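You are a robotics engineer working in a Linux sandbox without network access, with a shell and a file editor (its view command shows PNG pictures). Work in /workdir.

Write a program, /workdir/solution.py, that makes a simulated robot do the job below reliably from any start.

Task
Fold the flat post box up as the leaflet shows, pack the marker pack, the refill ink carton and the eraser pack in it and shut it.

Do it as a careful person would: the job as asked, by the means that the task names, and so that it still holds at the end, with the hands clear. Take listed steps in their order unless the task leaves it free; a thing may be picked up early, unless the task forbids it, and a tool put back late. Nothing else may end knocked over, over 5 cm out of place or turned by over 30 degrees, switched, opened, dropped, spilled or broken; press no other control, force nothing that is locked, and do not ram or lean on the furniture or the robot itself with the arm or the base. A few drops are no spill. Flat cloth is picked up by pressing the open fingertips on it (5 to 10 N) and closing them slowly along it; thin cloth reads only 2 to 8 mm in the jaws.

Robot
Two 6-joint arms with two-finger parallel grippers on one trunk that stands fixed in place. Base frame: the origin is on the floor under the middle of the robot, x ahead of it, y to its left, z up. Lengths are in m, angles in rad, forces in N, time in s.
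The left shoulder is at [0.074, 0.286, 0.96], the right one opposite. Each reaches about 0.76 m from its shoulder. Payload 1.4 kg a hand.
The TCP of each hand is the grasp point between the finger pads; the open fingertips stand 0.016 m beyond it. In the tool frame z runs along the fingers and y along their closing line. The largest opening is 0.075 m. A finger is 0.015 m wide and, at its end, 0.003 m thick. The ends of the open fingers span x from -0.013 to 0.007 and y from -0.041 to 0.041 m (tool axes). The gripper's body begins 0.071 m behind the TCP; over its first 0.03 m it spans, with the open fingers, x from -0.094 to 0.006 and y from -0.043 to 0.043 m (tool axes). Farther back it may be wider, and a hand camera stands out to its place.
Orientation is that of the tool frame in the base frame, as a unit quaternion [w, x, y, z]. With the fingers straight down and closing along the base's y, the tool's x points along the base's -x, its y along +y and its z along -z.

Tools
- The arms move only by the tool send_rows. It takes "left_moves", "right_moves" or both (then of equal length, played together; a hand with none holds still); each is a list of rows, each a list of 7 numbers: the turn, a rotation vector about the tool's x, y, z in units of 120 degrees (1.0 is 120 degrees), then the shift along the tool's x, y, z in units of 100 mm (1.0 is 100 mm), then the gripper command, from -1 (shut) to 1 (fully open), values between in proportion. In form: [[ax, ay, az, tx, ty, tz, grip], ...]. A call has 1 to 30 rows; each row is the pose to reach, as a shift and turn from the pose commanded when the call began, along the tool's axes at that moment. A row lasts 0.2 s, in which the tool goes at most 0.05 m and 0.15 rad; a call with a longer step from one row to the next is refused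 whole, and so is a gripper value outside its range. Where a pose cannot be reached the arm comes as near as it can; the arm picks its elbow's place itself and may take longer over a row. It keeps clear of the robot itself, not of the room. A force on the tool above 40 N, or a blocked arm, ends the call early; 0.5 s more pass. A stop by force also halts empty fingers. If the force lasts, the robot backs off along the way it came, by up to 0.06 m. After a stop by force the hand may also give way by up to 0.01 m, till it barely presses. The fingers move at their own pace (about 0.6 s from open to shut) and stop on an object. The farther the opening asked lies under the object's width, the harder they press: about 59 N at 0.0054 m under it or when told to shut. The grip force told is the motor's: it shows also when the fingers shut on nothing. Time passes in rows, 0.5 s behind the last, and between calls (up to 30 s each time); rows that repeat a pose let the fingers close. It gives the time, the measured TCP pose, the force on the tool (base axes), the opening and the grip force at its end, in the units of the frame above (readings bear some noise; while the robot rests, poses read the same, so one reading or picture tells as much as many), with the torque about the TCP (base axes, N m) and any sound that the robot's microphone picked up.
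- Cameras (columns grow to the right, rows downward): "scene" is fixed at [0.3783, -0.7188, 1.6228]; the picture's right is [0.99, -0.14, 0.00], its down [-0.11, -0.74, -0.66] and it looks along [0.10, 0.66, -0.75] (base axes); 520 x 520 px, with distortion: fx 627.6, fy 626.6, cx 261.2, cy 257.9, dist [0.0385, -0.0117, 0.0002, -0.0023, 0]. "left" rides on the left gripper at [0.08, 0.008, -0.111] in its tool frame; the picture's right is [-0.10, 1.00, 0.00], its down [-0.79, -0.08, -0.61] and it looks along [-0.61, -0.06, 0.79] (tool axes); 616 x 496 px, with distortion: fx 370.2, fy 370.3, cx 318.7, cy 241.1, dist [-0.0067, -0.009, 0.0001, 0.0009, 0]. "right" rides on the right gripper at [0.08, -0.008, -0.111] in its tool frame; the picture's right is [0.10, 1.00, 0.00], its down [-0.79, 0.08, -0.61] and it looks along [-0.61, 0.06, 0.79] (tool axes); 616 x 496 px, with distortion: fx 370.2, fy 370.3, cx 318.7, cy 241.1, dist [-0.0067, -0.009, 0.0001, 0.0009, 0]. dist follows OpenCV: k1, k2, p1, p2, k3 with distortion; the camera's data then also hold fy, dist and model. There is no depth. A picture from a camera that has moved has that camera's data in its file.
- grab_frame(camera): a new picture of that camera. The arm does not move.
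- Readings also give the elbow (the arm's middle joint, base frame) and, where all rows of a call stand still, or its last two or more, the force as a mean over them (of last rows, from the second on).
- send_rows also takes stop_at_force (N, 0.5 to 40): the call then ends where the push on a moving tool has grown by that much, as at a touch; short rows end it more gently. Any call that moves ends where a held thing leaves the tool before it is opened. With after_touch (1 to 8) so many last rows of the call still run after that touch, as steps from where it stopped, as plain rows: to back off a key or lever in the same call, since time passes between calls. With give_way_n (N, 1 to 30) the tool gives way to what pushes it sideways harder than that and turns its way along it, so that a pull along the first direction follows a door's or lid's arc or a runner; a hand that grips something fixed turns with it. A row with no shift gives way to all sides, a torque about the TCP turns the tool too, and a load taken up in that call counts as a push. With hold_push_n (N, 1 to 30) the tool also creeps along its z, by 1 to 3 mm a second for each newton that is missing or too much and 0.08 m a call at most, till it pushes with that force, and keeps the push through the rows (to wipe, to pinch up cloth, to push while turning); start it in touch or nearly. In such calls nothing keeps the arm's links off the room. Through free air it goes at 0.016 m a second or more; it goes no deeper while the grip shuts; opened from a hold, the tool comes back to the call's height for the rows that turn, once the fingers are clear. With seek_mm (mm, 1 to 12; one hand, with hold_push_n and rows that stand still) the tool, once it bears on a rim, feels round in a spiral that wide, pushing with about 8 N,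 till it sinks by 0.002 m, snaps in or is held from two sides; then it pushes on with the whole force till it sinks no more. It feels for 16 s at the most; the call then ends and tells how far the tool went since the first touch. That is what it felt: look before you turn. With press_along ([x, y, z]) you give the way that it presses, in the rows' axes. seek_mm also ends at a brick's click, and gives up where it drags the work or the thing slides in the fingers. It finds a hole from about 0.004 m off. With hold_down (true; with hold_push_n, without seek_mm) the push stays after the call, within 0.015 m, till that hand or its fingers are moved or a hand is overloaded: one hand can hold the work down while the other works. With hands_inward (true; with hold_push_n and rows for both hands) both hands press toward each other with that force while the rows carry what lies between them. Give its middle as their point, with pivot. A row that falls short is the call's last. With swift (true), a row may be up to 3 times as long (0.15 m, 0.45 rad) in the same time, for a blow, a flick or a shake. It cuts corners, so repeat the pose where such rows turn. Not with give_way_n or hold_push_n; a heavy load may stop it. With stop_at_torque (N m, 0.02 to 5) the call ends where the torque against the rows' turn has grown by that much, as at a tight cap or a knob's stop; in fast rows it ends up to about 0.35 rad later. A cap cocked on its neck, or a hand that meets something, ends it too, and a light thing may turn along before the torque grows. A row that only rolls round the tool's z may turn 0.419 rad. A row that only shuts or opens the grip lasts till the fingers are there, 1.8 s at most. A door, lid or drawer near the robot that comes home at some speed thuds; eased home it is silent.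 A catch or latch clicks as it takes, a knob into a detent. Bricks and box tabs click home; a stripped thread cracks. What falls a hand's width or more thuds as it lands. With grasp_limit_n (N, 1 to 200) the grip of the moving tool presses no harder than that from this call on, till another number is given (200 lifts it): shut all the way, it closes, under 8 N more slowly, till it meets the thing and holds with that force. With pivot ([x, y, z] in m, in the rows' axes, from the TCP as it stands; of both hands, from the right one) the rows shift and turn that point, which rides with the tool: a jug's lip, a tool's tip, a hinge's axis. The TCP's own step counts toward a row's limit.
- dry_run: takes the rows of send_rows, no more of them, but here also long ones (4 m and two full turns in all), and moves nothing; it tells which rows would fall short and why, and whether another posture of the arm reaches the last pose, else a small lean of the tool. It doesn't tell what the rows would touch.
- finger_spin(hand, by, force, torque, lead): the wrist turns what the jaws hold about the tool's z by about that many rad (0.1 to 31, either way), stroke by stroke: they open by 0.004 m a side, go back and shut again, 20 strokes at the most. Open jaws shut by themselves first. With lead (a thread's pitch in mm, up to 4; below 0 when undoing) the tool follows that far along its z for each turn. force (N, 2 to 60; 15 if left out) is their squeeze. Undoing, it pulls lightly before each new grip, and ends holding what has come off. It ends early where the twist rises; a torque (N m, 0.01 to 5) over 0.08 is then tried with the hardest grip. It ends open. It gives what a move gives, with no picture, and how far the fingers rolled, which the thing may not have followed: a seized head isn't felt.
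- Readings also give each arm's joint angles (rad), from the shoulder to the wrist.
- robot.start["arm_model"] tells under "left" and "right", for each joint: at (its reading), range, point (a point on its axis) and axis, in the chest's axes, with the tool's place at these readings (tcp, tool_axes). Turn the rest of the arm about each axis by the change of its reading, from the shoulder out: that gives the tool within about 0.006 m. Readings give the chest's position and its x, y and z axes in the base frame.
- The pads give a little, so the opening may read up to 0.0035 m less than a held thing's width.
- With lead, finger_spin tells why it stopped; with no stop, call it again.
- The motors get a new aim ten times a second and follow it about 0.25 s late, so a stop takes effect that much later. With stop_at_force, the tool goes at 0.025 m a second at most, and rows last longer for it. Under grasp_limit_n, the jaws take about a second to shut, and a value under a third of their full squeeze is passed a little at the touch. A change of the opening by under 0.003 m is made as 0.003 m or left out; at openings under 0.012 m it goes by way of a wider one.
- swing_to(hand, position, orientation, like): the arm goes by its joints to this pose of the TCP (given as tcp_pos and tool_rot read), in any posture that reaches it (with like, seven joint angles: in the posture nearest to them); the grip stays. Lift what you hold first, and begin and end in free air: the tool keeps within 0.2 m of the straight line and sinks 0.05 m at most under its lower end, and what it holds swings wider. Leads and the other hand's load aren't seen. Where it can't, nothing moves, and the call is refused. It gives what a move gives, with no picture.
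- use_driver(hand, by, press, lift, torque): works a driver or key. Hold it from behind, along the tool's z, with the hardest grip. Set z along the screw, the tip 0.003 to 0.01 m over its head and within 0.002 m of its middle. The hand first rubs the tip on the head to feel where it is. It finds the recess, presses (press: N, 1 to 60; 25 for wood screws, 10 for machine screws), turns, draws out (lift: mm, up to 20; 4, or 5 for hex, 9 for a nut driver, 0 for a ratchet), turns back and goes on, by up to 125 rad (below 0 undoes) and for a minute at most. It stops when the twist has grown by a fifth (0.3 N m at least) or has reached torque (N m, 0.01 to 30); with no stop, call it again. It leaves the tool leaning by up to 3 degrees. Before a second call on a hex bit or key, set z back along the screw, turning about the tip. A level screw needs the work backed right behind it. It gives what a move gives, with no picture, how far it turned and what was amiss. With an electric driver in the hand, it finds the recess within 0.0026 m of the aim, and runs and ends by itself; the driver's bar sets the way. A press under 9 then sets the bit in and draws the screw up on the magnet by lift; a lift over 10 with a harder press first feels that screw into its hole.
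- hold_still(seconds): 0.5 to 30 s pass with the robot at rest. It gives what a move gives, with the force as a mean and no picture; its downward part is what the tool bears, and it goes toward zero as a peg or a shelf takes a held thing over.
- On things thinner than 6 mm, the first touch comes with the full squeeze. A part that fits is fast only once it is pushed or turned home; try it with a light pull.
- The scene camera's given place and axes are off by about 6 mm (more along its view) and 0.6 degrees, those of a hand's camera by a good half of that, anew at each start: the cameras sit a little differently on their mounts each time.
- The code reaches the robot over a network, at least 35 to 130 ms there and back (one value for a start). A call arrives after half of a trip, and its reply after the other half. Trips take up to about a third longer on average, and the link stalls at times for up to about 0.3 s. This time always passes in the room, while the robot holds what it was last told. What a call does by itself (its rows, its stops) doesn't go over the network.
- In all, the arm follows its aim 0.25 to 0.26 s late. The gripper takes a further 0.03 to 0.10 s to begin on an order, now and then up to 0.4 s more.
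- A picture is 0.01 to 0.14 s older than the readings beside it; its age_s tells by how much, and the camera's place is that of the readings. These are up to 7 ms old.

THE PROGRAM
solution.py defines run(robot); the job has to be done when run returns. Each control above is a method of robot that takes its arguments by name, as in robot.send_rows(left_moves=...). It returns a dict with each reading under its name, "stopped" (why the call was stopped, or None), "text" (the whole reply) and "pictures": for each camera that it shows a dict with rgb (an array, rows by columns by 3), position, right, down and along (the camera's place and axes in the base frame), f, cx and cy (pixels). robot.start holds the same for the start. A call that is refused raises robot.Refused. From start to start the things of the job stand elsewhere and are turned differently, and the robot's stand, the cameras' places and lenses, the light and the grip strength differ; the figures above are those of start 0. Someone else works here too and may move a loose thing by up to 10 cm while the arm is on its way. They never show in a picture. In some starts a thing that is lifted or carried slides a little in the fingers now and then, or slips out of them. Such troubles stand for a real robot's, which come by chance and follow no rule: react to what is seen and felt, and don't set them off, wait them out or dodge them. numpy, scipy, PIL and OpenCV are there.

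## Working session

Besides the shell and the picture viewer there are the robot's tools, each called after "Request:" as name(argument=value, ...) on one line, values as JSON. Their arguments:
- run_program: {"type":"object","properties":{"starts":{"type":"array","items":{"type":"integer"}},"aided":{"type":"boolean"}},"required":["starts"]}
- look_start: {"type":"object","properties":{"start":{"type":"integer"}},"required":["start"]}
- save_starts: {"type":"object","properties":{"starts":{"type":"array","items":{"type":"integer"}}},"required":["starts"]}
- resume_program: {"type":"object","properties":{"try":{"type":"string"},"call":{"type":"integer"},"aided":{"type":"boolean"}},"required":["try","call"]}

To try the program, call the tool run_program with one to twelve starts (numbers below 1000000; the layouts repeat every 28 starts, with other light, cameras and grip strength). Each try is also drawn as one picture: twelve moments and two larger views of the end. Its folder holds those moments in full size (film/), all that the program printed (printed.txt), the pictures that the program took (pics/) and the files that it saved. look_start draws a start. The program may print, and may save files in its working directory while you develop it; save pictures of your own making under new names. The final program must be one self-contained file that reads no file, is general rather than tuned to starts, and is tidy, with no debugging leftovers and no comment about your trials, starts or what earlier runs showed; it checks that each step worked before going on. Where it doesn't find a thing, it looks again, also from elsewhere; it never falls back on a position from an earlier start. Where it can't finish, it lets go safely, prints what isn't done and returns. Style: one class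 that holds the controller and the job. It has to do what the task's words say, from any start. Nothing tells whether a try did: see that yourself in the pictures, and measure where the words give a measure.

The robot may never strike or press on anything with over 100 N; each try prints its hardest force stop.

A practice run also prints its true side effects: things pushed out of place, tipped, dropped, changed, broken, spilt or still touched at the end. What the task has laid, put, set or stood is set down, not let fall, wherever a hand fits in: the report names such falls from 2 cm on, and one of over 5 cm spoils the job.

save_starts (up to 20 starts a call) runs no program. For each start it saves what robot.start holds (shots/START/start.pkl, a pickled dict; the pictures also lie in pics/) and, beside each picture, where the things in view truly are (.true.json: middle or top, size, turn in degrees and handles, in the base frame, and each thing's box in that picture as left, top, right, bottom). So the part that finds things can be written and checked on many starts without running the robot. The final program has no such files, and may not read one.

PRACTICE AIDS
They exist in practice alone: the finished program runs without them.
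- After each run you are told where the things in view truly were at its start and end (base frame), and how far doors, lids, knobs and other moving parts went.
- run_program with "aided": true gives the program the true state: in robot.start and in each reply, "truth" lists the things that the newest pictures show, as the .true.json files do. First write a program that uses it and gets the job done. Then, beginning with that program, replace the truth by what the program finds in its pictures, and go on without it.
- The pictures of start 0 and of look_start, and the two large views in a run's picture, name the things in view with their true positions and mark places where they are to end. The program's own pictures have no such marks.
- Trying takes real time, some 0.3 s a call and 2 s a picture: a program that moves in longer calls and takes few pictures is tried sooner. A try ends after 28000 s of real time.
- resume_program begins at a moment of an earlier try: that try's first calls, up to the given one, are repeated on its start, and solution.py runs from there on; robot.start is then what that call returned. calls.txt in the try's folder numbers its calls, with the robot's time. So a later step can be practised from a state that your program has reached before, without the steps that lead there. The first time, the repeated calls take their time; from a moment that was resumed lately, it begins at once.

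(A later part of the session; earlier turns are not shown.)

```bash
cd /workdir && cat src/a_geometry.py src/a_paths.py
```

```text
"""Folds a flat post box, packs three goods in it and shuts it.

Lengths are in mm, hinge angles in degrees, joint angles in rad and forces in N. The box frame
has its origin on the table under the middle of the base: u runs toward the lid, v to the left.
"""
import re
from collections import namedtuple
from itertools import product

import cv2
import numpy as np
from scipy.optimize import least_squares
from scipy.spatial.transform import Rotation

U, V, UP = np.eye(3)
TABLE = 740.0


# ---------------------------------------------------------------- rigid motions

def unit(v):
    return v / np.linalg.norm(v, axis=-1, keepdims=True)


def dot(a, b):
    return (a * b).sum(-1)


def rot(axis, degrees=1.0):
    return cv2.Rodrigues(np.asarray(axis, float) * np.radians(degrees))[0]


def turn_of(R):
    """Rotation vector in degrees."""
    return np.degrees(Rotation.from_matrix(R[:3, :3]).as_rotvec())


def pose(R=np.eye(3), p=(0, 0, 0)):
    T = np.eye(4)
    T[:3, :3], T[:3, 3] = R, p
    return T


def inv(T):
    return pose(T[:3, :3].T, -T[:3, :3].T @ T[:3, 3])


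def apply(T, points):
    return np.asarray(points, float) @ T[:3, :3].T + T[:3, 3]


def about(point, axis, degrees):
    """Turns round a line; degrees may be an array."""
    angle, X = np.radians(degrees)[..., None, None], np.zeros((4, 4))
    X[:3, :3] = [[0, -axis[2], axis[1]], [axis[2], 0, -axis[0]], [-axis[1], axis[0], 0]]
    X[:3, 3] = -X[:3, :3] @ point
    return np.eye(4) + np.sin(angle) * X + (1 - np.cos(angle)) * (X @ X)


def blend(A, B, share):
    return pose(A[:3, :3] @ rot(turn_of(inv(A) @ B), share), A[:3, 3] + (B - A)[:3, 3] * share)


def on_table(x, y, heading):
    T = about(UP, UP, heading)
    T[..., 0, 3], T[..., 1, 3], T[..., 2, 3] = x, y, TABLE
    return T


def wrap(degrees):
    return (degrees + 180) % 360 - 180


# ---------------------------------------------------------------- the arms

SIDE = {"left": 1, "right": -1}
OTHER = {"left": "right", "right": "left"}
LOWEST = np.array([-2.58, -1.536, 0.035, -1.536, 0.035, -2.059])
HIGHEST = np.array([3.02, 2.059, 3.054, 1.536, 3.107, 2.059])
PARKED = np.array([-0.85, 0.15, 1.65, 1.2, 1.57, 0.0])
STIFFNESS = np.array([75, 75, 75, 36, 15, 11]) * 1000.0  # N mm / rad
DEAD_BAND = np.array([4.4, 16, 8.5, 10, 10.5, 7.5]) / 1000  # friction, as joint lag
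DROOP = np.array([0, 2.5, 1, 0, 0, 0]) / 1000
OPEN = 75.0
TIP = 16.0  # the fingertips lie this far beyond the TCP
TOE, HEEL = 7.0, -6.0  # ends of the flat fingertip along the tool's x
FINGER = np.array([(-31, 0, -19), (HEEL, 0, TIP), (TOE, 0, TIP), (TOE, 2.7, TIP), (TOE, 7.5, -11),
                   (TOE, 21.7, -45)])  # outline as the hand's own camera sees it
FINGER_BALLS = np.array([(0, 0, 2, 14), (-15, 0, -24, 24), (-55, 0, -48, 26), (-8, 0, -52, 24),
                         (-84, 0, -52, 18)], float)
BODY_BALLS = np.array([(-20, 0, -82, 40), (-68, 0, -82, 40), (-44, 0, -122, 33), (-44, 0, -166, 40),
                       (85, 0, -120, 22), (35, 0, -115, 14)], float)
LINK_RADII = np.array([38, 45, 42, 42, 48, 55, 45], float)
PLATFORM = np.array([(-20, 0, 878), (150, 400, 25)], float)  # middle and half size


def solve(hand, T, offsets=0.0):
    """Joint angles for tool poses, their distance from the limits, and points along the links."""
    s, x, z = SIDE[hand], T[..., :3, 0], T[..., :3, 2]
    base, upper, fore = np.array([60, 300 * s, 960.0]), 264.0, 252.24
    wrist = T[..., :3, 3] - 166.3 * z - 44 * x
    out = unit((wrist - base) * [1, 1, 0])

    def ray(angle):
        return out * np.sin(angle)[..., None] + UP * np.cos(angle)[..., None]

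    pitch = np.arctan2(-z[..., 2], dot(z, out))
    far = dot(wrist - base, out) - 20 - 74 * np.cos(pitch)
    high = wrist[..., 2] - base[2] + 74 * np.sin(pitch)
    span = np.hypot(far, high)
    lift = np.arctan2(far, high) - np.arccos(
        np.clip((upper ** 2 + span ** 2 - fore ** 2) / (2 * upper * span), -1, 1))
    bend = np.arccos(np.clip((span ** 2 - upper ** 2 - fore ** 2) / (2 * upper * fore), -1, 1))
    slope = lift + bend + 0.24017 - np.pi / 2
    q = np.stack([-s * np.arctan2(out[..., 1], out[..., 0]), lift, bend + 0.24017, pitch - slope,
                  np.pi / 2 + s * np.arcsin(np.clip(dot(z, np.cross(UP, out)), -1, 1)),
                  -s * np.arctan2(dot(np.cross(x, ray(pitch)), z), -dot(x, ray(pitch)))], -1)
    margin = np.minimum(np.minimum(q - offsets - LOWEST, HIGHEST - q + offsets).min(-1),
                        (upper + fore - 6 - span) / 180)
    elbow, joint = base + 20 * out + upper * ray(lift), wrist - 74 * ray(pitch + np.pi / 2)
    forearm = [joint + (elbow + 60 * ray(slope) - joint) * f for f in (0, 0.25, 0.5, 0.75)]
    links = [wrist + 60 * ray(pitch), *forearm, elbow, elbow - upper / 2 * ray(lift)]
    return q, margin, np.stack(links, -2)


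def forward(hand, q):
    """Tool poses and Jacobians at these joint angles."""
    s, T, lines = SIDE[hand], np.eye(4), []
    places = [(60, 960), (80, 960), (80, 1224), (325, 1284), (399, 1284), (434.3, 1284)]
    angles = np.moveaxis(np.degrees(q) - [0, 0, 90, 0, 90, 0], -1, 0)
    for (x, z), axis, angle in zip(places, (-s * UP, V, V, V, s * UP, -s * U), angles):
        T = T @ about((x, 300 * s, z), axis, angle)
        lines.append([T @ (x, 300 * s, z, 1), T @ (*axis, 0)])
    points, axes = np.moveaxis(lines, 0, -2)[..., :3]
    T = T @ pose(rot(V, 90), (565.3, 300 * s, 1240))
    return T, np.swapaxes(np.concatenate([np.cross(axes, T[..., None, :3, 3] - points), axes], -1), -1, -2)


def led(hand, T, force, offsets):
    """The poses that have to be commanded for the fingertips to exert these forces."""
    q = solve(hand, T)[0] - offsets
    return forward(hand, q + (force[..., None] * forward(hand, q)[1][..., :3, :]).sum(-2) / STIFFNESS)[0]


def arm_balls(hand, T, opening, offsets=0.0):
    """Joint margin and balls (x, y, z, radius) that cover the fingers, the hand and the arm."""
    _, margin, links = solve(hand, T, offsets)
    half = np.array([0, opening / 2, 0, 0])
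    local = np.vstack([FINGER_BALLS + half, FINGER_BALLS - half, BODY_BALLS])
    middles = np.einsum("...ij,nj->...ni", T[..., :3, :3], local[:, :3]) + T[..., None, :3, 3]
    middles = np.concatenate([middles, links], -2)
    radii = np.broadcast_to(np.r_[local[:, 3], LINK_RADII], middles.shape[:-1])
    return margin, np.concatenate([middles, radii[..., None]], -1)


def gap(a, b):
    """Smallest distance between two sets of balls."""
    a, b = a[..., :, None, :], b[..., None, :, :]
    apart = np.linalg.norm(a[..., :3] - b[..., :3], axis=-1) - a[..., 3] - b[..., 3]
    return apart.min((-1, -2), initial=1000)


def stance(heading=0.0, pitch=0.0, lean=0.0):
    """Tool axes: fingers down and closing across the heading, then pointing ahead by pitch and
    to the left by lean."""
    return rot(UP, heading) @ rot(U, lean) @ rot(V, 180 - pitch)


def aim(R, point, opening, force=(0, 0, 0), at=None, lead=0.0):
    """A waypoint: the middle between the fingertips (or a spot that much nearer to their toes) is
    at the point and exerts the force, there or at another point."""
    T = pose(R, point - R @ [lead, 0, TIP])
    return T, np.r_[opening, force, np.cross((point if at is None else at) - T[:3, 3], force)]


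def lowest(R):
    """Where the fingertip is lowest, between heel and toe."""
    return np.clip(-60 * R[2, 0], HEEL / 2, TOE)


def shifted(waypoint, shift=(0, 0, 0), opening=None):
    """The same waypoint moved along, without its force."""
    T, effort = waypoint
    return pose(p=shift) @ T, np.r_[effort[0] if opening is None else opening, np.zeros(6)]


# ---------------------------------------------------------------- the box

CARD = 2.8


def cut_blank():
    """Name -> parent, point on the hinge, hinge axis and flat outline of each panel."""
    def mirror(points):
        return [(u, -v) for u, v in points[::-1]]

    def strip(parent, u, axis, *half):
        return parent, np.array([u, 0, CARD / 2]), axis, [*half, *mirror(half)]

    panels = {"base": strip(None, 0, V, (61.6, 91.5), (-61.6, 91.5)),
              "front": strip("base", -61.6, V, (-61.6, 92.8), (-109.6, 92.8)),
              "top": strip("front", -109.6, V, (-109.6, 89.2), (-116.5, 89.2)),
              "inner": strip("top", -116.5, V, (-116.5, 89.2), (-163.7, 86.3)),
              "back": strip("base", 61.6, -V, (109.6, 92), (61.6, 92)),
              "lid": strip("back", 109.6, -V, (222.8, 87.5), (109.6, 87.5)),
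              "flap": strip("lid", 222.8, -V, (262.8, 71), (222.8, 82.5))}
    side = [(58.2, 91.5), (58.2, 139.8), (-58.3, 139.8), (-58.3, 91.5)]
    front_ear = [(-58.3, 94.6), (-58.3, 138.3), (-99.5, 138.3), (-119.3, 127.5), (-119.3, 94.6)]
    back_ear = [(113.5, 94.6), (113.5, 127.5), (94.5, 138.3), (58.2, 138.3), (58.2, 94.6)]
    wing = [(215.7, 87.5), (201, 127.6), (158, 127.6), (135, 114), (122, 103), (117.3, 95.5),
            (115.3, 87.5)]
    for which, s in SIDE.items():
        for name, parent, u, v, axis, outline in (
                ("side", "base", 0, 91.5, s * U, side),
                ("front ear", which + " side", -58.3, 91.5, V, front_ear),
                ("back ear", which + " side", 58.2, 91.5, -V, back_ear),
                ("wing", "lid", 175, 86.8, s * U, wing)):
            panels[f"{which} {name}"] = (parent, np.array([u, v * s, CARD / 2]), axis,
                                         outline if s > 0 else mirror(outline))
    return panels


PANELS = cut_blank()
NAMES = list(PANELS)
HINGES = NAMES[1:]


def carries(hinge, panel):
    return panel is not None and (panel == hinge or carries(hinge, PANELS[panel][0]))


CARRIED = np.array([[carries(hinge, panel) for hinge in HINGES] for panel in NAMES])


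def sample_edges():
    """Rows of panel number, u, v, outward direction and 'is a cut' along all edges of the blank."""
    def ring(points):
        return list(zip(points, points[1:] + points[:1]))

    edges = []
    for name, (_, _, _, outline) in PANELS.items():
        creases = [PANELS[h][1:3] for h in HINGES if name in (h, PANELS[h][0])]
        for a, b in ring(outline):
            cut = not any(max(abs(np.cross([*end, 0] - point, axis)[2]) for end in (a, b)) < 1
                          for point, axis in creases)
            if name == "inner" and cut and a[0] == b[0]:
                edges += [(name, (a[0] - tab, v), (a[0] - tab, w), True) for v, w, tab in (
                    (86, 68, 0), (65, 35, 2.7), (32, -32, 0), (-35, -65, 2.7), (-68, -86, 0))]
            else:
                edges.append((name, a, b, cut))
    for v, w in ((32, 68.7), (-68.7, -32)):
        slot = [(-58.3, v), (-58.3, w), (-53.3, w), (-53.3, v)]
        edges += [("base", a, b, True) for a, b in ring(slot)]
    rows = []
    for name, a, b, cut in edges:
        way = np.subtract(b, a)
        count = max(1, int(np.linalg.norm(way) / 4))
        rows += [(NAMES.index(name), *(a + way * f), unit(way)[1], -unit(way)[0], cut)
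                 for f in (np.arange(count) + 0.5) / count]
    return np.array(rows)


EDGES = sample_edges()


def panel_poses(angles):
    """Poses of all panels in the box frame."""
    poses = {"base": np.eye(4)}
    for name, angle in zip(HINGES, angles):
        parent, point, axis, _ = PANELS[name]
        poses[name] = poses[parent] @ about(point, axis, angle)
    return np.array(list(poses.values()))


def visible_cuts(poses, eye):
    """Points on the cut edges that the eye sees, the edges' directions, the outward directions
    and the panel numbers."""
    rows = EDGES[EDGES[:, 5] > 0]
    panel = rows[:, 0].astype(int)
    eyes = np.array([apply(inv(T), eye) for T in poses])
    face = np.where(eyes[panel, 2] > CARD / 2, CARD, 0)
    points = np.einsum("nij,nj->ni", poses[panel, :3], np.c_[rows[:, 1:3], face, np.ones(len(rows))])
    outward = np.einsum("nij,nj->ni", poses[panel, :3, :2], rows[:, 3:5])
    seen = np.ones(len(rows), bool)
    for i, name in enumerate(NAMES):
        local, corners = apply(inv(poses[i]), points), np.array(PANELS[name][3], float)
        normals = unit(np.roll(corners, -1, 0) - corners)[:, ::-1] * [1, -1]
        for z in (0, CARD):
            share = (z - local[:, 2]) / (eyes[i, 2] - local[:, 2] + 1e-9)
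            hit = local[:, :2] + share[:, None] * (eyes[i, :2] - local[:, :2])
            inside = (hit @ normals.T - dot(corners, normals)).max(1) < 0.5
            seen &= ~(inside & (share > 0.004) & (share < 1) & (panel != i))
    along = np.cross(poses[panel, :3, 2], outward)
    return points[seen], along[seen], outward[seen], panel[seen]


# ---------------------------------------------------------------- pictures

def told_pose(picture):
    a, _, b = np.linalg.svd(np.column_stack([picture[k] for k in ("right", "down", "along")]))
    return pose(a @ b, np.array(picture["position"]) * 1000)


def project(picture, camera, points):
    """Pixels of points; far outside the picture for points that the camera can't see."""
    local = apply(inv(camera), points)
    depth = np.maximum(local[..., 2], 1)
    x, y = local[..., 0] / depth + 100 * (depth < 20), local[..., 1] / depth
    k1, k2, p1, p2, _ = picture["dist"]
    r2 = np.minimum(x * x + y * y, 2)
    gain = 1 + k1 * r2 + k2 * r2 * r2 + 2 * np.clip(p1 * y + p2 * x, -0.1, 0.1)
    return np.stack([(x * gain + p2 * r2) * picture["f"] + picture["cx"],
                     (y * gain + p1 * r2) * picture["fy"] + picture["cy"]], -1)


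def sample(image, pixels):
    """Values of an image at a grid of pixels; zero outside."""
    return cv2.remap(image, np.clip(pixels, -9, 9999).astype("f4"), None, cv2.INTER_LINEAR)


def edge_normals(picture, camera, points, along):
    pixels = project(picture, camera, points)
    return pixels, unit(project(picture, camera, points + along) - pixels + 1e-9)[:, ::-1] * [1, -1]


def edge_strength(inside, outside):
    """How much two sets of features (see BoxPacker.features) look like the rim of a card face."""
    step = np.linalg.norm(inside[..., :3] - outside[..., :3], axis=-1)
    weight = np.minimum(inside[..., 4], outside[..., 4])
    return step * weight * (1 - 0.5 * outside[..., 3] * (outside[..., 0] > inside[..., 0]))



# ---------------------------------------------------------------- strokes of the hands
# Each function gives named lists of waypoints in the box frame for tool axes R.

# One way to do a step; holds are the ways in which the other hand may keep the blank still meanwhile,
# and aid is a push that it has to be able to give afterwards.
Way = namedtuple("Way", "name hand strokes cost holds aid", defaults=(0.0, (), np.zeros(3)))
Hold = namedtuple("Hold", "point R force opening shut", defaults=(0, 0))
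HOVER = 55.0
LAST = {"front": "inner", "back": "flap"}  # the panels that end these two chains
# How far a panel is bent, the force that this takes at its edge, and the push that prises it up.
CREASES = {"side": (158, 5, 16), "front": (98, 3, 12), "back": (98, 1.6, 9)}
COUNTER = 0.3  # share of a push that the holding hand leans against
PACE = {"prise": 4, "enter": 4, "hold": 9, "bend": 8, "roll": 8, "stand": 8, "press": 4, "release": 16}  # mm a row
PRESSING = [stance(heading, pitch, lean) for heading in range(0, 360, 30)
            for pitch, lean in ((0, 0), (30, 0), (0, 25), (0, -25), (25, 25), (25, -25))]


def press_holds(points, force):
    return [Hold((*point[:2], CARD), R, force, 0) for point in points for R in PRESSING]


def grip_holds(points, force, heading=0):
    return [Hold(point, stance(heading + flip, pitch), force, 36)
            for point in points for flip in (0, 180) for pitch in (-25, 0, 20, 40)]


FRONT_GRIPS = grip_holds([(-58, v, 28) for v in (-55, 0, 55)], 8, 90)
RIM_PRESSES = [Hold((-55.5, v, 53), rot(V, -35) @ stance(heading, pitch), 15, 8, 8)  # clear of the closing lid
               for v in (-40, 0, 40) for heading in (90, -90) for pitch in (0, 15, 30)]
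BASE_PRESSES = [hold for hold in press_holds([(20, v) for v in (-30, 0, 30)], 25)  # clear of the upright lid
                if ((BODY_BALLS[:, :3] - TIP * UP) @ hold.R[0] + BODY_BALLS[:, 3]).max() < 50]


def key_poses(strokes):
    """A few of the poses that the strokes pass through, the forces there, and the widest opening."""
    path = sum(strokes.values(), [])
    keys = [(shifted(path[0], UP * HOVER)[0], np.zeros(3))]
    for T, effort in path:
        if all(np.abs(T - key)[:3].max(0) @ [40, 40, 40, 1] + 3 * np.abs(effort[1:4] - force).max() > 22 for key, force in keys):
            keys.append((T, effort[1:4]))
    return *map(np.array, zip(*keys)), max(effort[0] for _, effort in path)


def hinge_line(name, along):
    """A point on the hinge of a flat panel, the hinge's axis, the way out and how far the edge is."""
    _, point, axis, _ = PANELS[name]
    out, outline = np.cross(UP, axis), PANELS[LAST.get(name, name)][3]
    return point + along * np.abs(axis), axis, out, dot(outline - point[:2], out[:2]).max()


def holding(point, R, force, opening, shut):
    """Takes a standing wall between the fingers, or sets their tips on the card, and presses down."""
    def at(height, opening, force=0):
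        return aim(R, point + height * UP, opening, -UP * force, lead=lowest(R))

    return {"hold": [at(3, opening), at(3, shut)] + [at(0, shut)] * (3 if opening > shut else 1) + [at(0, shut, force)],
            "release": [at(0, shut), at(2, opening), at(4, opening), at(6, opening), shifted(at(6, opening), -60 * R[:, 2])]}


def swinging(which, end, R, now, over=163):
    """Pinches an ear and turns it round its corner, nearly up to its side."""
    away, inward, start = (-U if end == "front" else U), -SIDE[which] * V, max(now, 26)

    def turned(angle, opening, height=31):
        Q, turn = (rot(np.cross(away, inward), a) for a in (angle, max(angle, start)))
        return aim(turn @ R, 58.3 * away - 91.5 * inward + Q @ away * 46 + height * UP, opening, lead=lowest(R))

    return {"grip": [turned(now + 3, 60), turned(start, 16), turned(start, 0), turned(start, 0)],
            "swing": [turned(angle, 0) for angle in np.linspace(start, over, 12)] + [turned(over, 0)],
            "release": [turned(angle, 0) for angle in np.linspace(over, 90, 5)]
            + [turned(90, 24), turned(90, 24), turned(90, 24, 75)]}


def folded(name, **angles):
    """Pose of a panel when the hinges have these angles."""
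    return panel_poses([angles.get(hinge, 0) for hinge in HINGES])[NAMES.index(name)]


def with_finger(R, side, point, opening, force=(0, 0, 0)):
    """A waypoint with the tip of the finger that lies toward that side at the point."""
    across = R[:, 1] * np.sign(R[:, 1] @ side)
    return aim(R, point - across * opening / 2, opening, force, np.asarray(point), lowest(R))


def bending(name, along, R, now):
    """A finger's pad pushes against the edge of a panel, lifts it, gets behind it and bends it so
    far over that it springs back to upright. The edge has to be off the table for that: a panel
    that lies flat is first prised up by friction, till its crease gives."""
    hinge, axis, out, length = hinge_line(name, along)
    over, force, push = CREASES[name.split()[-1]]
    gap = length * np.sin(np.radians(np.clip(now, 0, 90)))

    def at(angle, force=(0, 0, 0), drop=0.0, outside=0.0):
        point = hinge + rot(axis, angle) @ (out * length - UP * CARD / 2) - drop * rot(axis, max(angle, 80)) @ out
        lean = np.interp(angle, (30, 90), (11 if gap < 4 else 16, 0))
        return with_finger(rot(axis, -lean) @ R, out, point + out * outside, np.interp(angle, (30, 90), (44, 34)), force)

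    def behind(angle, share=1.0):
        way = rot(axis, angle) @ (UP - out * np.interp(angle, (10, 30, 90), (2, 1, 0.15)))
        return at(angle, way * force * share, np.interp(angle, (35, 65, 95, 130), (min(gap, 15), 15, 15, 12)))

    def land(push):
        return [at(0, drop=-5, outside=7), at(0, -4 * UP, outside=7), at(0, -(4 + push / 4) * UP - push * out)]

    strokes = {"prise": land(push)} if gap < 4 else {}
    strokes["enter"] = land(2.5 * force) if gap < 16 else [
        at(now, drop=-5, outside=14), at(now, drop=15, outside=14), at(now, drop=15)]
    strokes["bend"] = [behind(angle) for angle in (30, 50, 70, 90, 110, 128, 145, 162) if now + 4 < angle < over - 8] + [behind(over)]
    rest = max(over - 80, 35)
    strokes["release"] = [behind(over - 25, 0.5), behind(over - 50, 0.2), at(rest, drop=10, outside=4),
                          shifted(at(rest, outside=4), 40 * UP)]
    return strokes


def rolling(along, R, now):
    """The back of one finger pushes the upper half of the front wall over and down; the other
    finger backs the wall, and the jaws squeeze both halves together."""
    def behind(front, over, opening, force=0, shift=(0, 0, 0)):
        point = apply(folded("inner", front=front, top=0.55 * over, inner=0.45 * over), (-154, along, 0))
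        return with_finger(R, U, point + shift, opening, rot(V, front + over) @ UP * force)

    wall = np.array([-58, along, 14])
    return {"enter": [behind(*now, 60, shift=(-24, 0, 20)), behind(*now, 60, shift=(-24, 0, 0))],
            "roll": [behind(*now, 60, shift=(-6, 0, 0)), behind(70, now[1] + 8, 60, 3, (-4, 0, 0))]
            + [behind(90, over, 70, 6) for over in (20, 45, 70, 95, 118) if over > now[1] + 15]
            + [behind(90, 147, 34, 6), behind(90, 165, 22, 3)] + [aim(R, wall, 0, -4 * UP, lead=lowest(R))] * 3,
            "release": holding(wall, R, 0, 30)["release"]}


def pinched(name, along, R, back, lid, angle, force=(0, 0, 0), opening=0):
    """A waypoint with the flap or a wing of the lid between the fingers."""
    hinge, _, out, _ = hinge_line(name, along)
    T = folded(name, back=back, lid=lid, **{name: angle})
    tilt = Rotation.align_vectors([T[:3, 2]], [-out])[0].as_matrix()
    return aim(tilt @ R, apply(T, hinge + 24 * out), opening, force, lead=lowest(R))


def pinching(name, along, R, back, lid, now):
    """Brings one finger under the flap or a wing of the lid, and pinches it."""
    hinge, _, out, length = hinge_line(name, along)
    angle = np.clip(now, *np.array([42, 125]) - (back + lid) * (name == "flap"))
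    shut = [pinched(name, along, R, back, lid, angle, opening=opening) for opening in (14, 0, 0)]

    def under(far):
        u, v, z = apply(folded(name, back=back, lid=lid, **{name: now}), hinge + far * out - 13 * UP)
        return with_finger(shut[0][0][:3, :3], out, (u, v, max(z, 0)), 44, -3 * UP * (z < 0))

    return [under(length + 20), under(length - 6)] + shut


def lifting(along, R, back, lid, flap):
    """Pulls the lid up taut by its flap, which bends the crease of the back wall, then turns the flap in."""
    def held(back, lid, flap, pull=0, press=0):
        return pinched("flap", along, R, back, lid, flap, rot(-V, back + lid) @ U * pull - press * UP)

    rest = held(5, 7, 60)
    return {"grip": pinching("flap", along, R, back, lid, flap),
            "raise": [held(18, 30, 0, 2), held(22, 50, 0, 5), held(58, 17, 0, 8), held(58, 17, 0, 8)],
            "turn": [held(40, 20, 0), held(10, 12, 60, press=3), held(0, 0, 112, press=5), held(0, 0, 112, press=5)],
            "release": [rest] + [shifted(rest, -far * rest[0][:3, 2], 36) for far in (0, 4, 60)]}


def pulling(name, along, R, back, lid, now):
    """Pinches the flap or a wing of the raised lid and turns it up while it lays the lid down. Then
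    one fingertip stands on the lid, and the other closes on the panel and presses it nearly flat."""
    hinge, axis, out, _ = hinge_line(name, along)

    def standing(angle, force, height=0):
        span, rise = 58 - 32 * np.cos(np.radians(183 - angle)), 32 * np.sin(np.radians(183 - angle)) - 2.2
        return with_finger(rot(axis, np.degrees(np.arctan2(rise, span))) @ R, -out, hinge - 58 * out + UP * (CARD / 2 + height),
                           np.hypot(span, rise), -force * UP - 3.5 * out * (height < 10))

    return {"grip": pinching(name, along, R, back, lid, now),
            "pull": [pinched(name, along, R, back * share, lid * share, max(angle - (back + lid) * share * (name == "flap"), now),
                             -force * UP) for share, angle, force in ((0.7, 65, 3), (0.35, 85, 5), (0, 112, 5))],
            "bend": [standing(75, 1, 7)],
            "stand": [standing(75, 5), standing(75, 23)],
            "press": [standing(angle, 23) for angle in [100, 120, 135, 150] + [178 if name == "flap" else 170] * 3],
            "release": [standing(140, 14), standing(80, 4), standing(80, 0, 65)]}


def shutting(along, R, back, lid):
    """The shut fingers lift the lid by its front corner, then push low on it, so that the back wall
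    stands up before the lid comes half down."""
    def at(back, lid, far, force=0.0, drag=0.3, shift=(0, 0, 0)):
        Q = rot(V, np.interp(back + lid, (110, 145), (35, 24))) @ R
        u, v, z = apply(folded("lid", back=back, lid=lid), (109.6 + far, along, 0)) + shift
        return aim(Q, np.array([u, v, max(z, 2)]), 0, rot(-V, back + lid) @ (UP + U * drag) * force, lead=lowest(Q))

    return {"enter": [at(back, lid, 113, shift=(40, 0, 10)), at(back, lid, 113, shift=(26, 0, -16)),
                      at(back, lid, 113, 1, -0.5, (-4, 0, -16))],
            "raise": [at(max(back, 35), max(lid, 25), 85, 2), at(65, max(lid, 22), 38, 3)],
            "bend": [at(90, 28, 36, 6), at(90, 45, 38, 7)]}


def tucking(along, R):
    """The back of the shut fingers pushes the flap of the half shut lid in, past the front wall."""
    def at(u, z, force=0.0):
        return aim(R, np.array([u, along, z]), 0, force * U, lead=lowest(R))

    return {"enter": [at(-105, 85), at(-98, 61)], "push": [at(-76, 61, 1), at(-50, 61, 6)],
            "release": [at(-70, 63), at(-100, 110)]}
```

```bash
cd /workdir && for r in runs/04[4-9]* runs/05*; do echo "== $r"; grep -E " (press|end|shut|down|home)" $r/printed.txt | tail -3 | cut -c1-200; done 2>/dev/null | tail -50; cat src/b_control.py
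```

```text
== runs/044_start0
== runs/045_start0
== runs/046_start0
== runs/047_start0
== runs/048_start0
== runs/049_start0
== runs/050_start0
== runs/051_start0
== runs/052_start0
== runs/053_start0
== runs/054_start0
== runs/055_start0
== runs/056_start0
== runs/057_start0
== runs/058_start0
== runs/059_start0
# Parts of the estimated state. Each arm has six joint offsets, a shift of its base (2), a shift
# of its tool (3) and the sag of its wrist; the scene camera has a shift and a turn.
PLACE, FOLDS = slice(0, 3), slice(3, 17)
ERRORS = {"scene": slice(17, 23), "left": slice(23, 35), "right": slice(35, 47)}
MAP_CORNER, MAP_SIZE, CELL = np.array([0, -640]), (240, 360), 4.0
# Places to which the box may be moved, as steps in x, y and heading from where it lies.
STEP, MOST_STEPS = np.array([25, 25, 12]), np.array([12, 16, 16])
ARM_DOUBT = [0.7, 1, 1, 3, 3, 3, 7, 5, 1.5, 1.5, 1.5, 1]


class BoxPacker:
    """The controller and the job."""

    def __init__(self, robot):
        self.robot, self.reading = robot, robot.start
        self.state = np.zeros(47)
        self.state[[ERRORS[hand].stop - 1 for hand in SIDE]] = 1.8
        self.doubt = np.diag(np.r_[[8, 8, 2], [0.3] * 14, [7] * 3, [0.7] * 3, ARM_DOUBT * 2] ** 2)
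        self.sent, self.joints, self.effort, self.lag, self.extra, self.settled = ({} for _ in range(6))
        for hand in SIDE:
            self.effort[hand] = np.r_[OPEN, np.zeros(6)]
            self.rebase(hand)
            self.settled[hand] = 4
        self.mount = {h: inv(self.sent[h]) @ told_pose(robot.start["pictures"][h]) for h in SIDE}
        self.mount_error = {hand: np.zeros(3) for hand in SIDE}
        self.mount_shifts = {hand: [] for hand in SIDE}
        self.ground = np.full((*MAP_SIZE, 3), 500.0)
        self.helper, self.hold, self.clicks = None, None, 0

    # ------------------------------------------------------------ what is known

    @property
    def box(self):
        return on_table(*self.state[PLACE])

    def angle(self, hinge):
        return self.state[FOLDS][HINGES.index(hinge)]

    def panel(self, name):
        return panel_poses(self.state[FOLDS])[NAMES.index(name)]

    def forget(self, index, value, spread):
        self.doubt[index], self.doubt[:, index] = 0, 0
        self.state[index], self.doubt[index, index] = value, spread ** 2

    def expect(self, hinge, angle=None, spread=15.0):
        """Notes what an action should have done to a hinge."""
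        self.forget(FOLDS.start + HINGES.index(hinge), self.angle(hinge) if angle is None else angle,
                    spread)

    def expect_place(self, spread=8.0, place=None):
        """Notes that the box may have moved."""
        for i, value in enumerate(self.state[PLACE].copy() if place is None else place):
            self.forget(i, value, spread if i < 2 else spread / 2.5)

    def read_joints(self, hand):
        return np.delete(self.reading[hand + "_joint angles"], 2)

    def opening(self, hand):
        return self.reading[hand + "_gripper_width"] * 1000

    def joint_error(self, hand, q, errors):
        T, J = forward(hand, q)
        weight = np.r_[-UP, np.cross(T[:3, :3] @ [-30, 0, -110], -UP)] @ J / 400
        return np.radians(errors[:6] + errors[11] * weight * [0, 0, 0, 1, 1, 0])

    def true_pose(self, hand, q, errors=None):
        """Where the tool really is when the motors read q."""
        errors = self.state[ERRORS[hand]] if errors is None else errors
        T = forward(hand, q + self.joint_error(hand, q, errors))[0]
        return pose(p=(*errors[6:8], 0)) @ T @ pose(p=errors[8:11])

    def motor_angles(self, hand, T):
        errors = self.state[ERRORS[hand]]
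        q = solve(hand, pose(p=(*-errors[6:8], 0)) @ T @ pose(p=-errors[8:11]))[0]
        return q - self.joint_error(hand, q, errors)

    def tool(self, hand):
        """Measured pose of the tool in the box frame."""
        return inv(self.box) @ self.true_pose(hand, self.read_joints(hand))

    # ------------------------------------------------------------ moving

    def rebase(self, hand):
        """The robot has taken the pose at which it stopped for its command."""
        self.joints[hand], self.lag[hand], self.extra[hand] = self.read_joints(hand), np.zeros(6), np.zeros(6)
        self.sent[hand], self.settled[hand] = forward(hand, self.joints[hand])[0], 0
        self.effort[hand] = np.r_[self.effort[hand][0], np.zeros(6)]

    def settle(self, hand):
        """Learns from where a free arm has come to rest what its command and its friction are."""
        q, lead = self.read_joints(hand), self.lag[hand] * DEAD_BAND - DROOP
        self.settled[hand] = 1 if np.abs(q - self.joints[hand]).max() > 0.05 else self.settled[hand] + 1
        self.sent[hand] = blend(self.sent[hand], forward(hand, q + lead)[0], 1 / min(self.settled[hand], 4))
        self.lag[hand] = np.clip((solve(hand, self.sent[hand])[0] + DROOP - q) / DEAD_BAND, -1, 1)
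        self.joints[hand], self.extra[hand] = q, np.zeros(6)

    def send(self, steps):
        """One call of rows, from lists of (commanded pose, joint angles, effort)."""
        rows = {}
        for hand, todo in steps.items():
            changes = [(inv(self.sent[hand]) @ T, effort[0]) for T, _, effort in todo]
            rows[hand + "_moves"] = [np.r_[turn_of(T) / 120, T[:3, 3] / 100, np.clip(2 * opening / OPEN - 1, -1, 1)].tolist()
                                     for T, opening in changes]
        self.reading = self.robot.send_rows(**rows)
        self.clicks += str(self.reading.get("heard")).count("click")
        short = re.search(r"out of reach\D*(\d+)", self.reading["text"])
        for hand, todo in steps.items():
            if self.reading["stopped"] and not short:
                self.rebase(hand)
            elif not short or int(short[1]) > 1:
                self.sent[hand], self.joints[hand], self.effort[hand] = todo[int(short[1]) - 2 if short else -1]
        return not (short or self.reading["stopped"])

    def play(self, tracks):
        """Sends lists of (joint angles, effort), leading the soft joints by what friction and the
        wanted force take. Returns whether the robot got through them without a stop."""
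        steps = {hand: [] for hand in tracks}
        for i in range(min(map(len, tracks.values()))):
            goals, parts = {}, 1
            for hand, track in tracks.items():
                q, effort = track[i]
                self.lag[hand] = np.clip(self.lag[hand] + (q - self.joints[hand]) / 0.004, -1, 1)
                lead = self.lag[hand] * DEAD_BAND - DROOP + effort[1:] @ forward(hand, q)[1] / STIFFNESS
                lead += self.extra[hand] * min(np.linalg.norm(effort[1:4]) / 3.5, 1)
                self.joints[hand], self.effort[hand] = q, effort
                before = steps[hand][-1][0] if steps[hand] else self.sent[hand]
                goals[hand] = before, forward(hand, np.clip(q + lead, LOWEST, HIGHEST))[0]
                change = inv(before) @ goals[hand][1]
                parts = max(parts, np.linalg.norm(change[:3, 3]) / 48, np.linalg.norm(turn_of(change)) / 8.3)
            for hand, (before, goal) in goals.items():
                steps[hand] += [(blend(before, goal, f), self.joints[hand], self.effort[hand])
                                for f in np.linspace(0, 1, int(np.ceil(parts)) + 1)[1:]]
        return all(self.send({hand: todo[i:i + 30] for hand, todo in steps.items()})
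                   for i in range(0, max(map(len, steps.values())), 30))

    def move(self, paths, step=12.0, frame=None):
        """Takes hands through waypoints in straight lines; the frame is the box's unless given."""
        frame = self.box if frame is None else frame
        now = {hand: (self.true_pose(hand, self.joints[hand]), self.effort[hand]) for hand in paths}
        tracks = {hand: [] for hand in paths}
        for i in range(max(map(len, paths.values()))):
            goals, parts = {}, 1
            for hand, path in paths.items():
                T, effort = path[min(i, len(path) - 1)]
                goals[hand] = frame @ T, np.r_[effort[0], (effort[1:].reshape(2, 3) @ frame[:3, :3].T).ravel()]
                change, more = inv(now[hand][0]) @ goals[hand][0], goals[hand][1] - now[hand][1]
                parts = max(parts, np.linalg.norm(change[:3, 3]) / step, np.linalg.norm(more[1:4]) * 3 / step,
                            np.linalg.norm(turn_of(change)) / min(6, step / 2), abs(more[0]) / 20)
            for hand, (T, effort) in goals.items():
                start, before = now[hand]
                tracks[hand] += [(self.motor_angles(hand, blend(start, T, f)), before + (effort - before) * f)
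                                 for f in np.linspace(0, 1, int(np.ceil(parts)) + 1)[1:]]
            now = goals
        return self.play(tracks)

    def insist(self, hand, times=1, most=75.0):
        """Leads an arm that pushes and is held back by as much more as it lacks, up to a limit."""
        q = self.joints[hand]
        J = forward(hand, q)[1][:3]
        for _ in range(times):
            lack = q - self.read_joints(hand)
            if np.linalg.norm(J @ lack) < 3:
                break
            extra = self.extra[hand] + lack
            self.extra[hand] = extra * min(1, most / np.linalg.norm(J @ extra))
            if not self.play({hand: [(q, self.effort[hand])]}):
                return False
        return True

    def room(self, points):
        """Distances from the table's front edge, from anything on the table, and from tall things."""
        cell = np.clip((points[..., :2] - MAP_CORNER) / CELL + 0.5, 0, np.array(MAP_SIZE) - 1).astype(int)
        return np.moveaxis(self.ground[cell[..., 0], cell[..., 1]], -1, 0)

    def clearance(self, balls):
        """Distance from the robot's platform, the table and what stands about."""
        radius, height = balls[..., 3], balls[..., 2] - TABLE
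        _, low, tall = self.room(balls)
        platform = np.linalg.norm(np.maximum(np.abs(balls[..., :3] - PLATFORM[0]) - PLATFORM[1], 0), axis=-1)
        table = height + np.where(np.arange(radius.shape[-1]) < 2 * len(FINGER_BALLS), 100, 10)
        return (np.min([platform, table, tall + height / 5, np.hypot(low, np.maximum(height - 25, 0))], 0) - radius).min(-1)

    def box_balls(self, box):
        rows = EDGES[::4]
        poses = box @ panel_poses(self.state[FOLDS])[rows[:, 0].astype(int)]
        return np.einsum("nij,nj->ni", poses, np.c_[rows[:, 1:3], np.ones((len(rows), 2))])

    def raised(self, hand, T, height):
        """The pose at that height, pointing outward as far as the wrist needs it."""
        axis = np.cross(unit(np.r_[T[:2, 3] - [60, 300 * SIDE[hand]], 0]), UP)
        poses = np.array([pose(rot(axis, tilt) @ T[:3, :3], (*T[:2, 3], height)) for tilt in range(0, 70, 10)])
        return poses[np.argmax(np.minimum(solve(hand, poses)[1], min(0.15, solve(hand, T)[1])))]

    def route(self, hand, goal, opening):
        """Poses that lead to the goal, and by how much they come nearer to things than they should."""
        start, other = self.true_pose(hand, self.joints[hand]), OTHER[hand]
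        other_arm = arm_balls(other, self.true_pose(other, self.joints[other]), self.effort[other][0])[1]
        box, best = self.box_balls(self.box), (None, np.inf)
        for height, drawn_in in ((0, 0), (90, 0), (140, 0), (200, 0), (270, 0), (140, 1), (270, 1)):
            ends = [start, goal]
            if height:
                ends = [self.raised(hand, T, max(T[2, 3], TABLE + height)) for T in ends]
            stops = [solve(hand, T)[0] for T in ends]
            if drawn_in:
                stops[1:1] = [np.r_[q[0], PARKED[1:5], q[5]] for q in stops]
            poses = [blend(start, ends[0], f) for f in np.linspace(0, 1, int(ends[0][2, 3] - start[2, 3] + 69) // 35)]
            for a, b in zip(stops, stops[1:]):
                poses += [forward(hand, q)[0] for q in np.linspace(a, b, int(np.abs(b - a).max() / 0.1) + 2)[1:]]
            poses += [blend(ends[1], goal, f) for f in np.linspace(0, 1, int(ends[1][2, 3] - goal[2, 3]) // 35 + 2)[1:]]
            margin, balls = arm_balls(hand, np.array(poses), opening)
            room = np.array([self.clearance(balls), gap(balls, other_arm) - 10, gap(balls, box), margin * 300 + 15])
            lack = (np.minimum(room[:, [0, -1]].min(1), 15)[:, None] - room).max()
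            if lack < best[1]:
                best = poses, lack
            if lack < 1:
                break
        return best

    def travel(self, hand, waypoint, frame=None):
        """Goes to a waypoint through free air."""
        goal, opening = (self.box if frame is None else frame) @ waypoint[0], waypoint[1][0]
        before = self.effort[hand][0]
        poses, lack = self.route(hand, goal, max(opening, before))
        if lack > 15:
            raise RuntimeError(f"no free way for the {hand} arm")
        poses[-1:] = [blend(poses[-2], goal, f) for f in (0.55, 0.85, 1)]
        self.play({hand: [(self.motor_angles(hand, T), np.r_[opening if i else before, np.zeros(6)])
                          for i, T in enumerate(poses[1:])]})
        self.settle(hand)

    def park(self, hand):
        if np.abs(self.joints[hand] - PARKED).max() > 0.15:
            self.travel(hand, (forward(hand, PARKED)[0], [OPEN]), np.eye(4))
```

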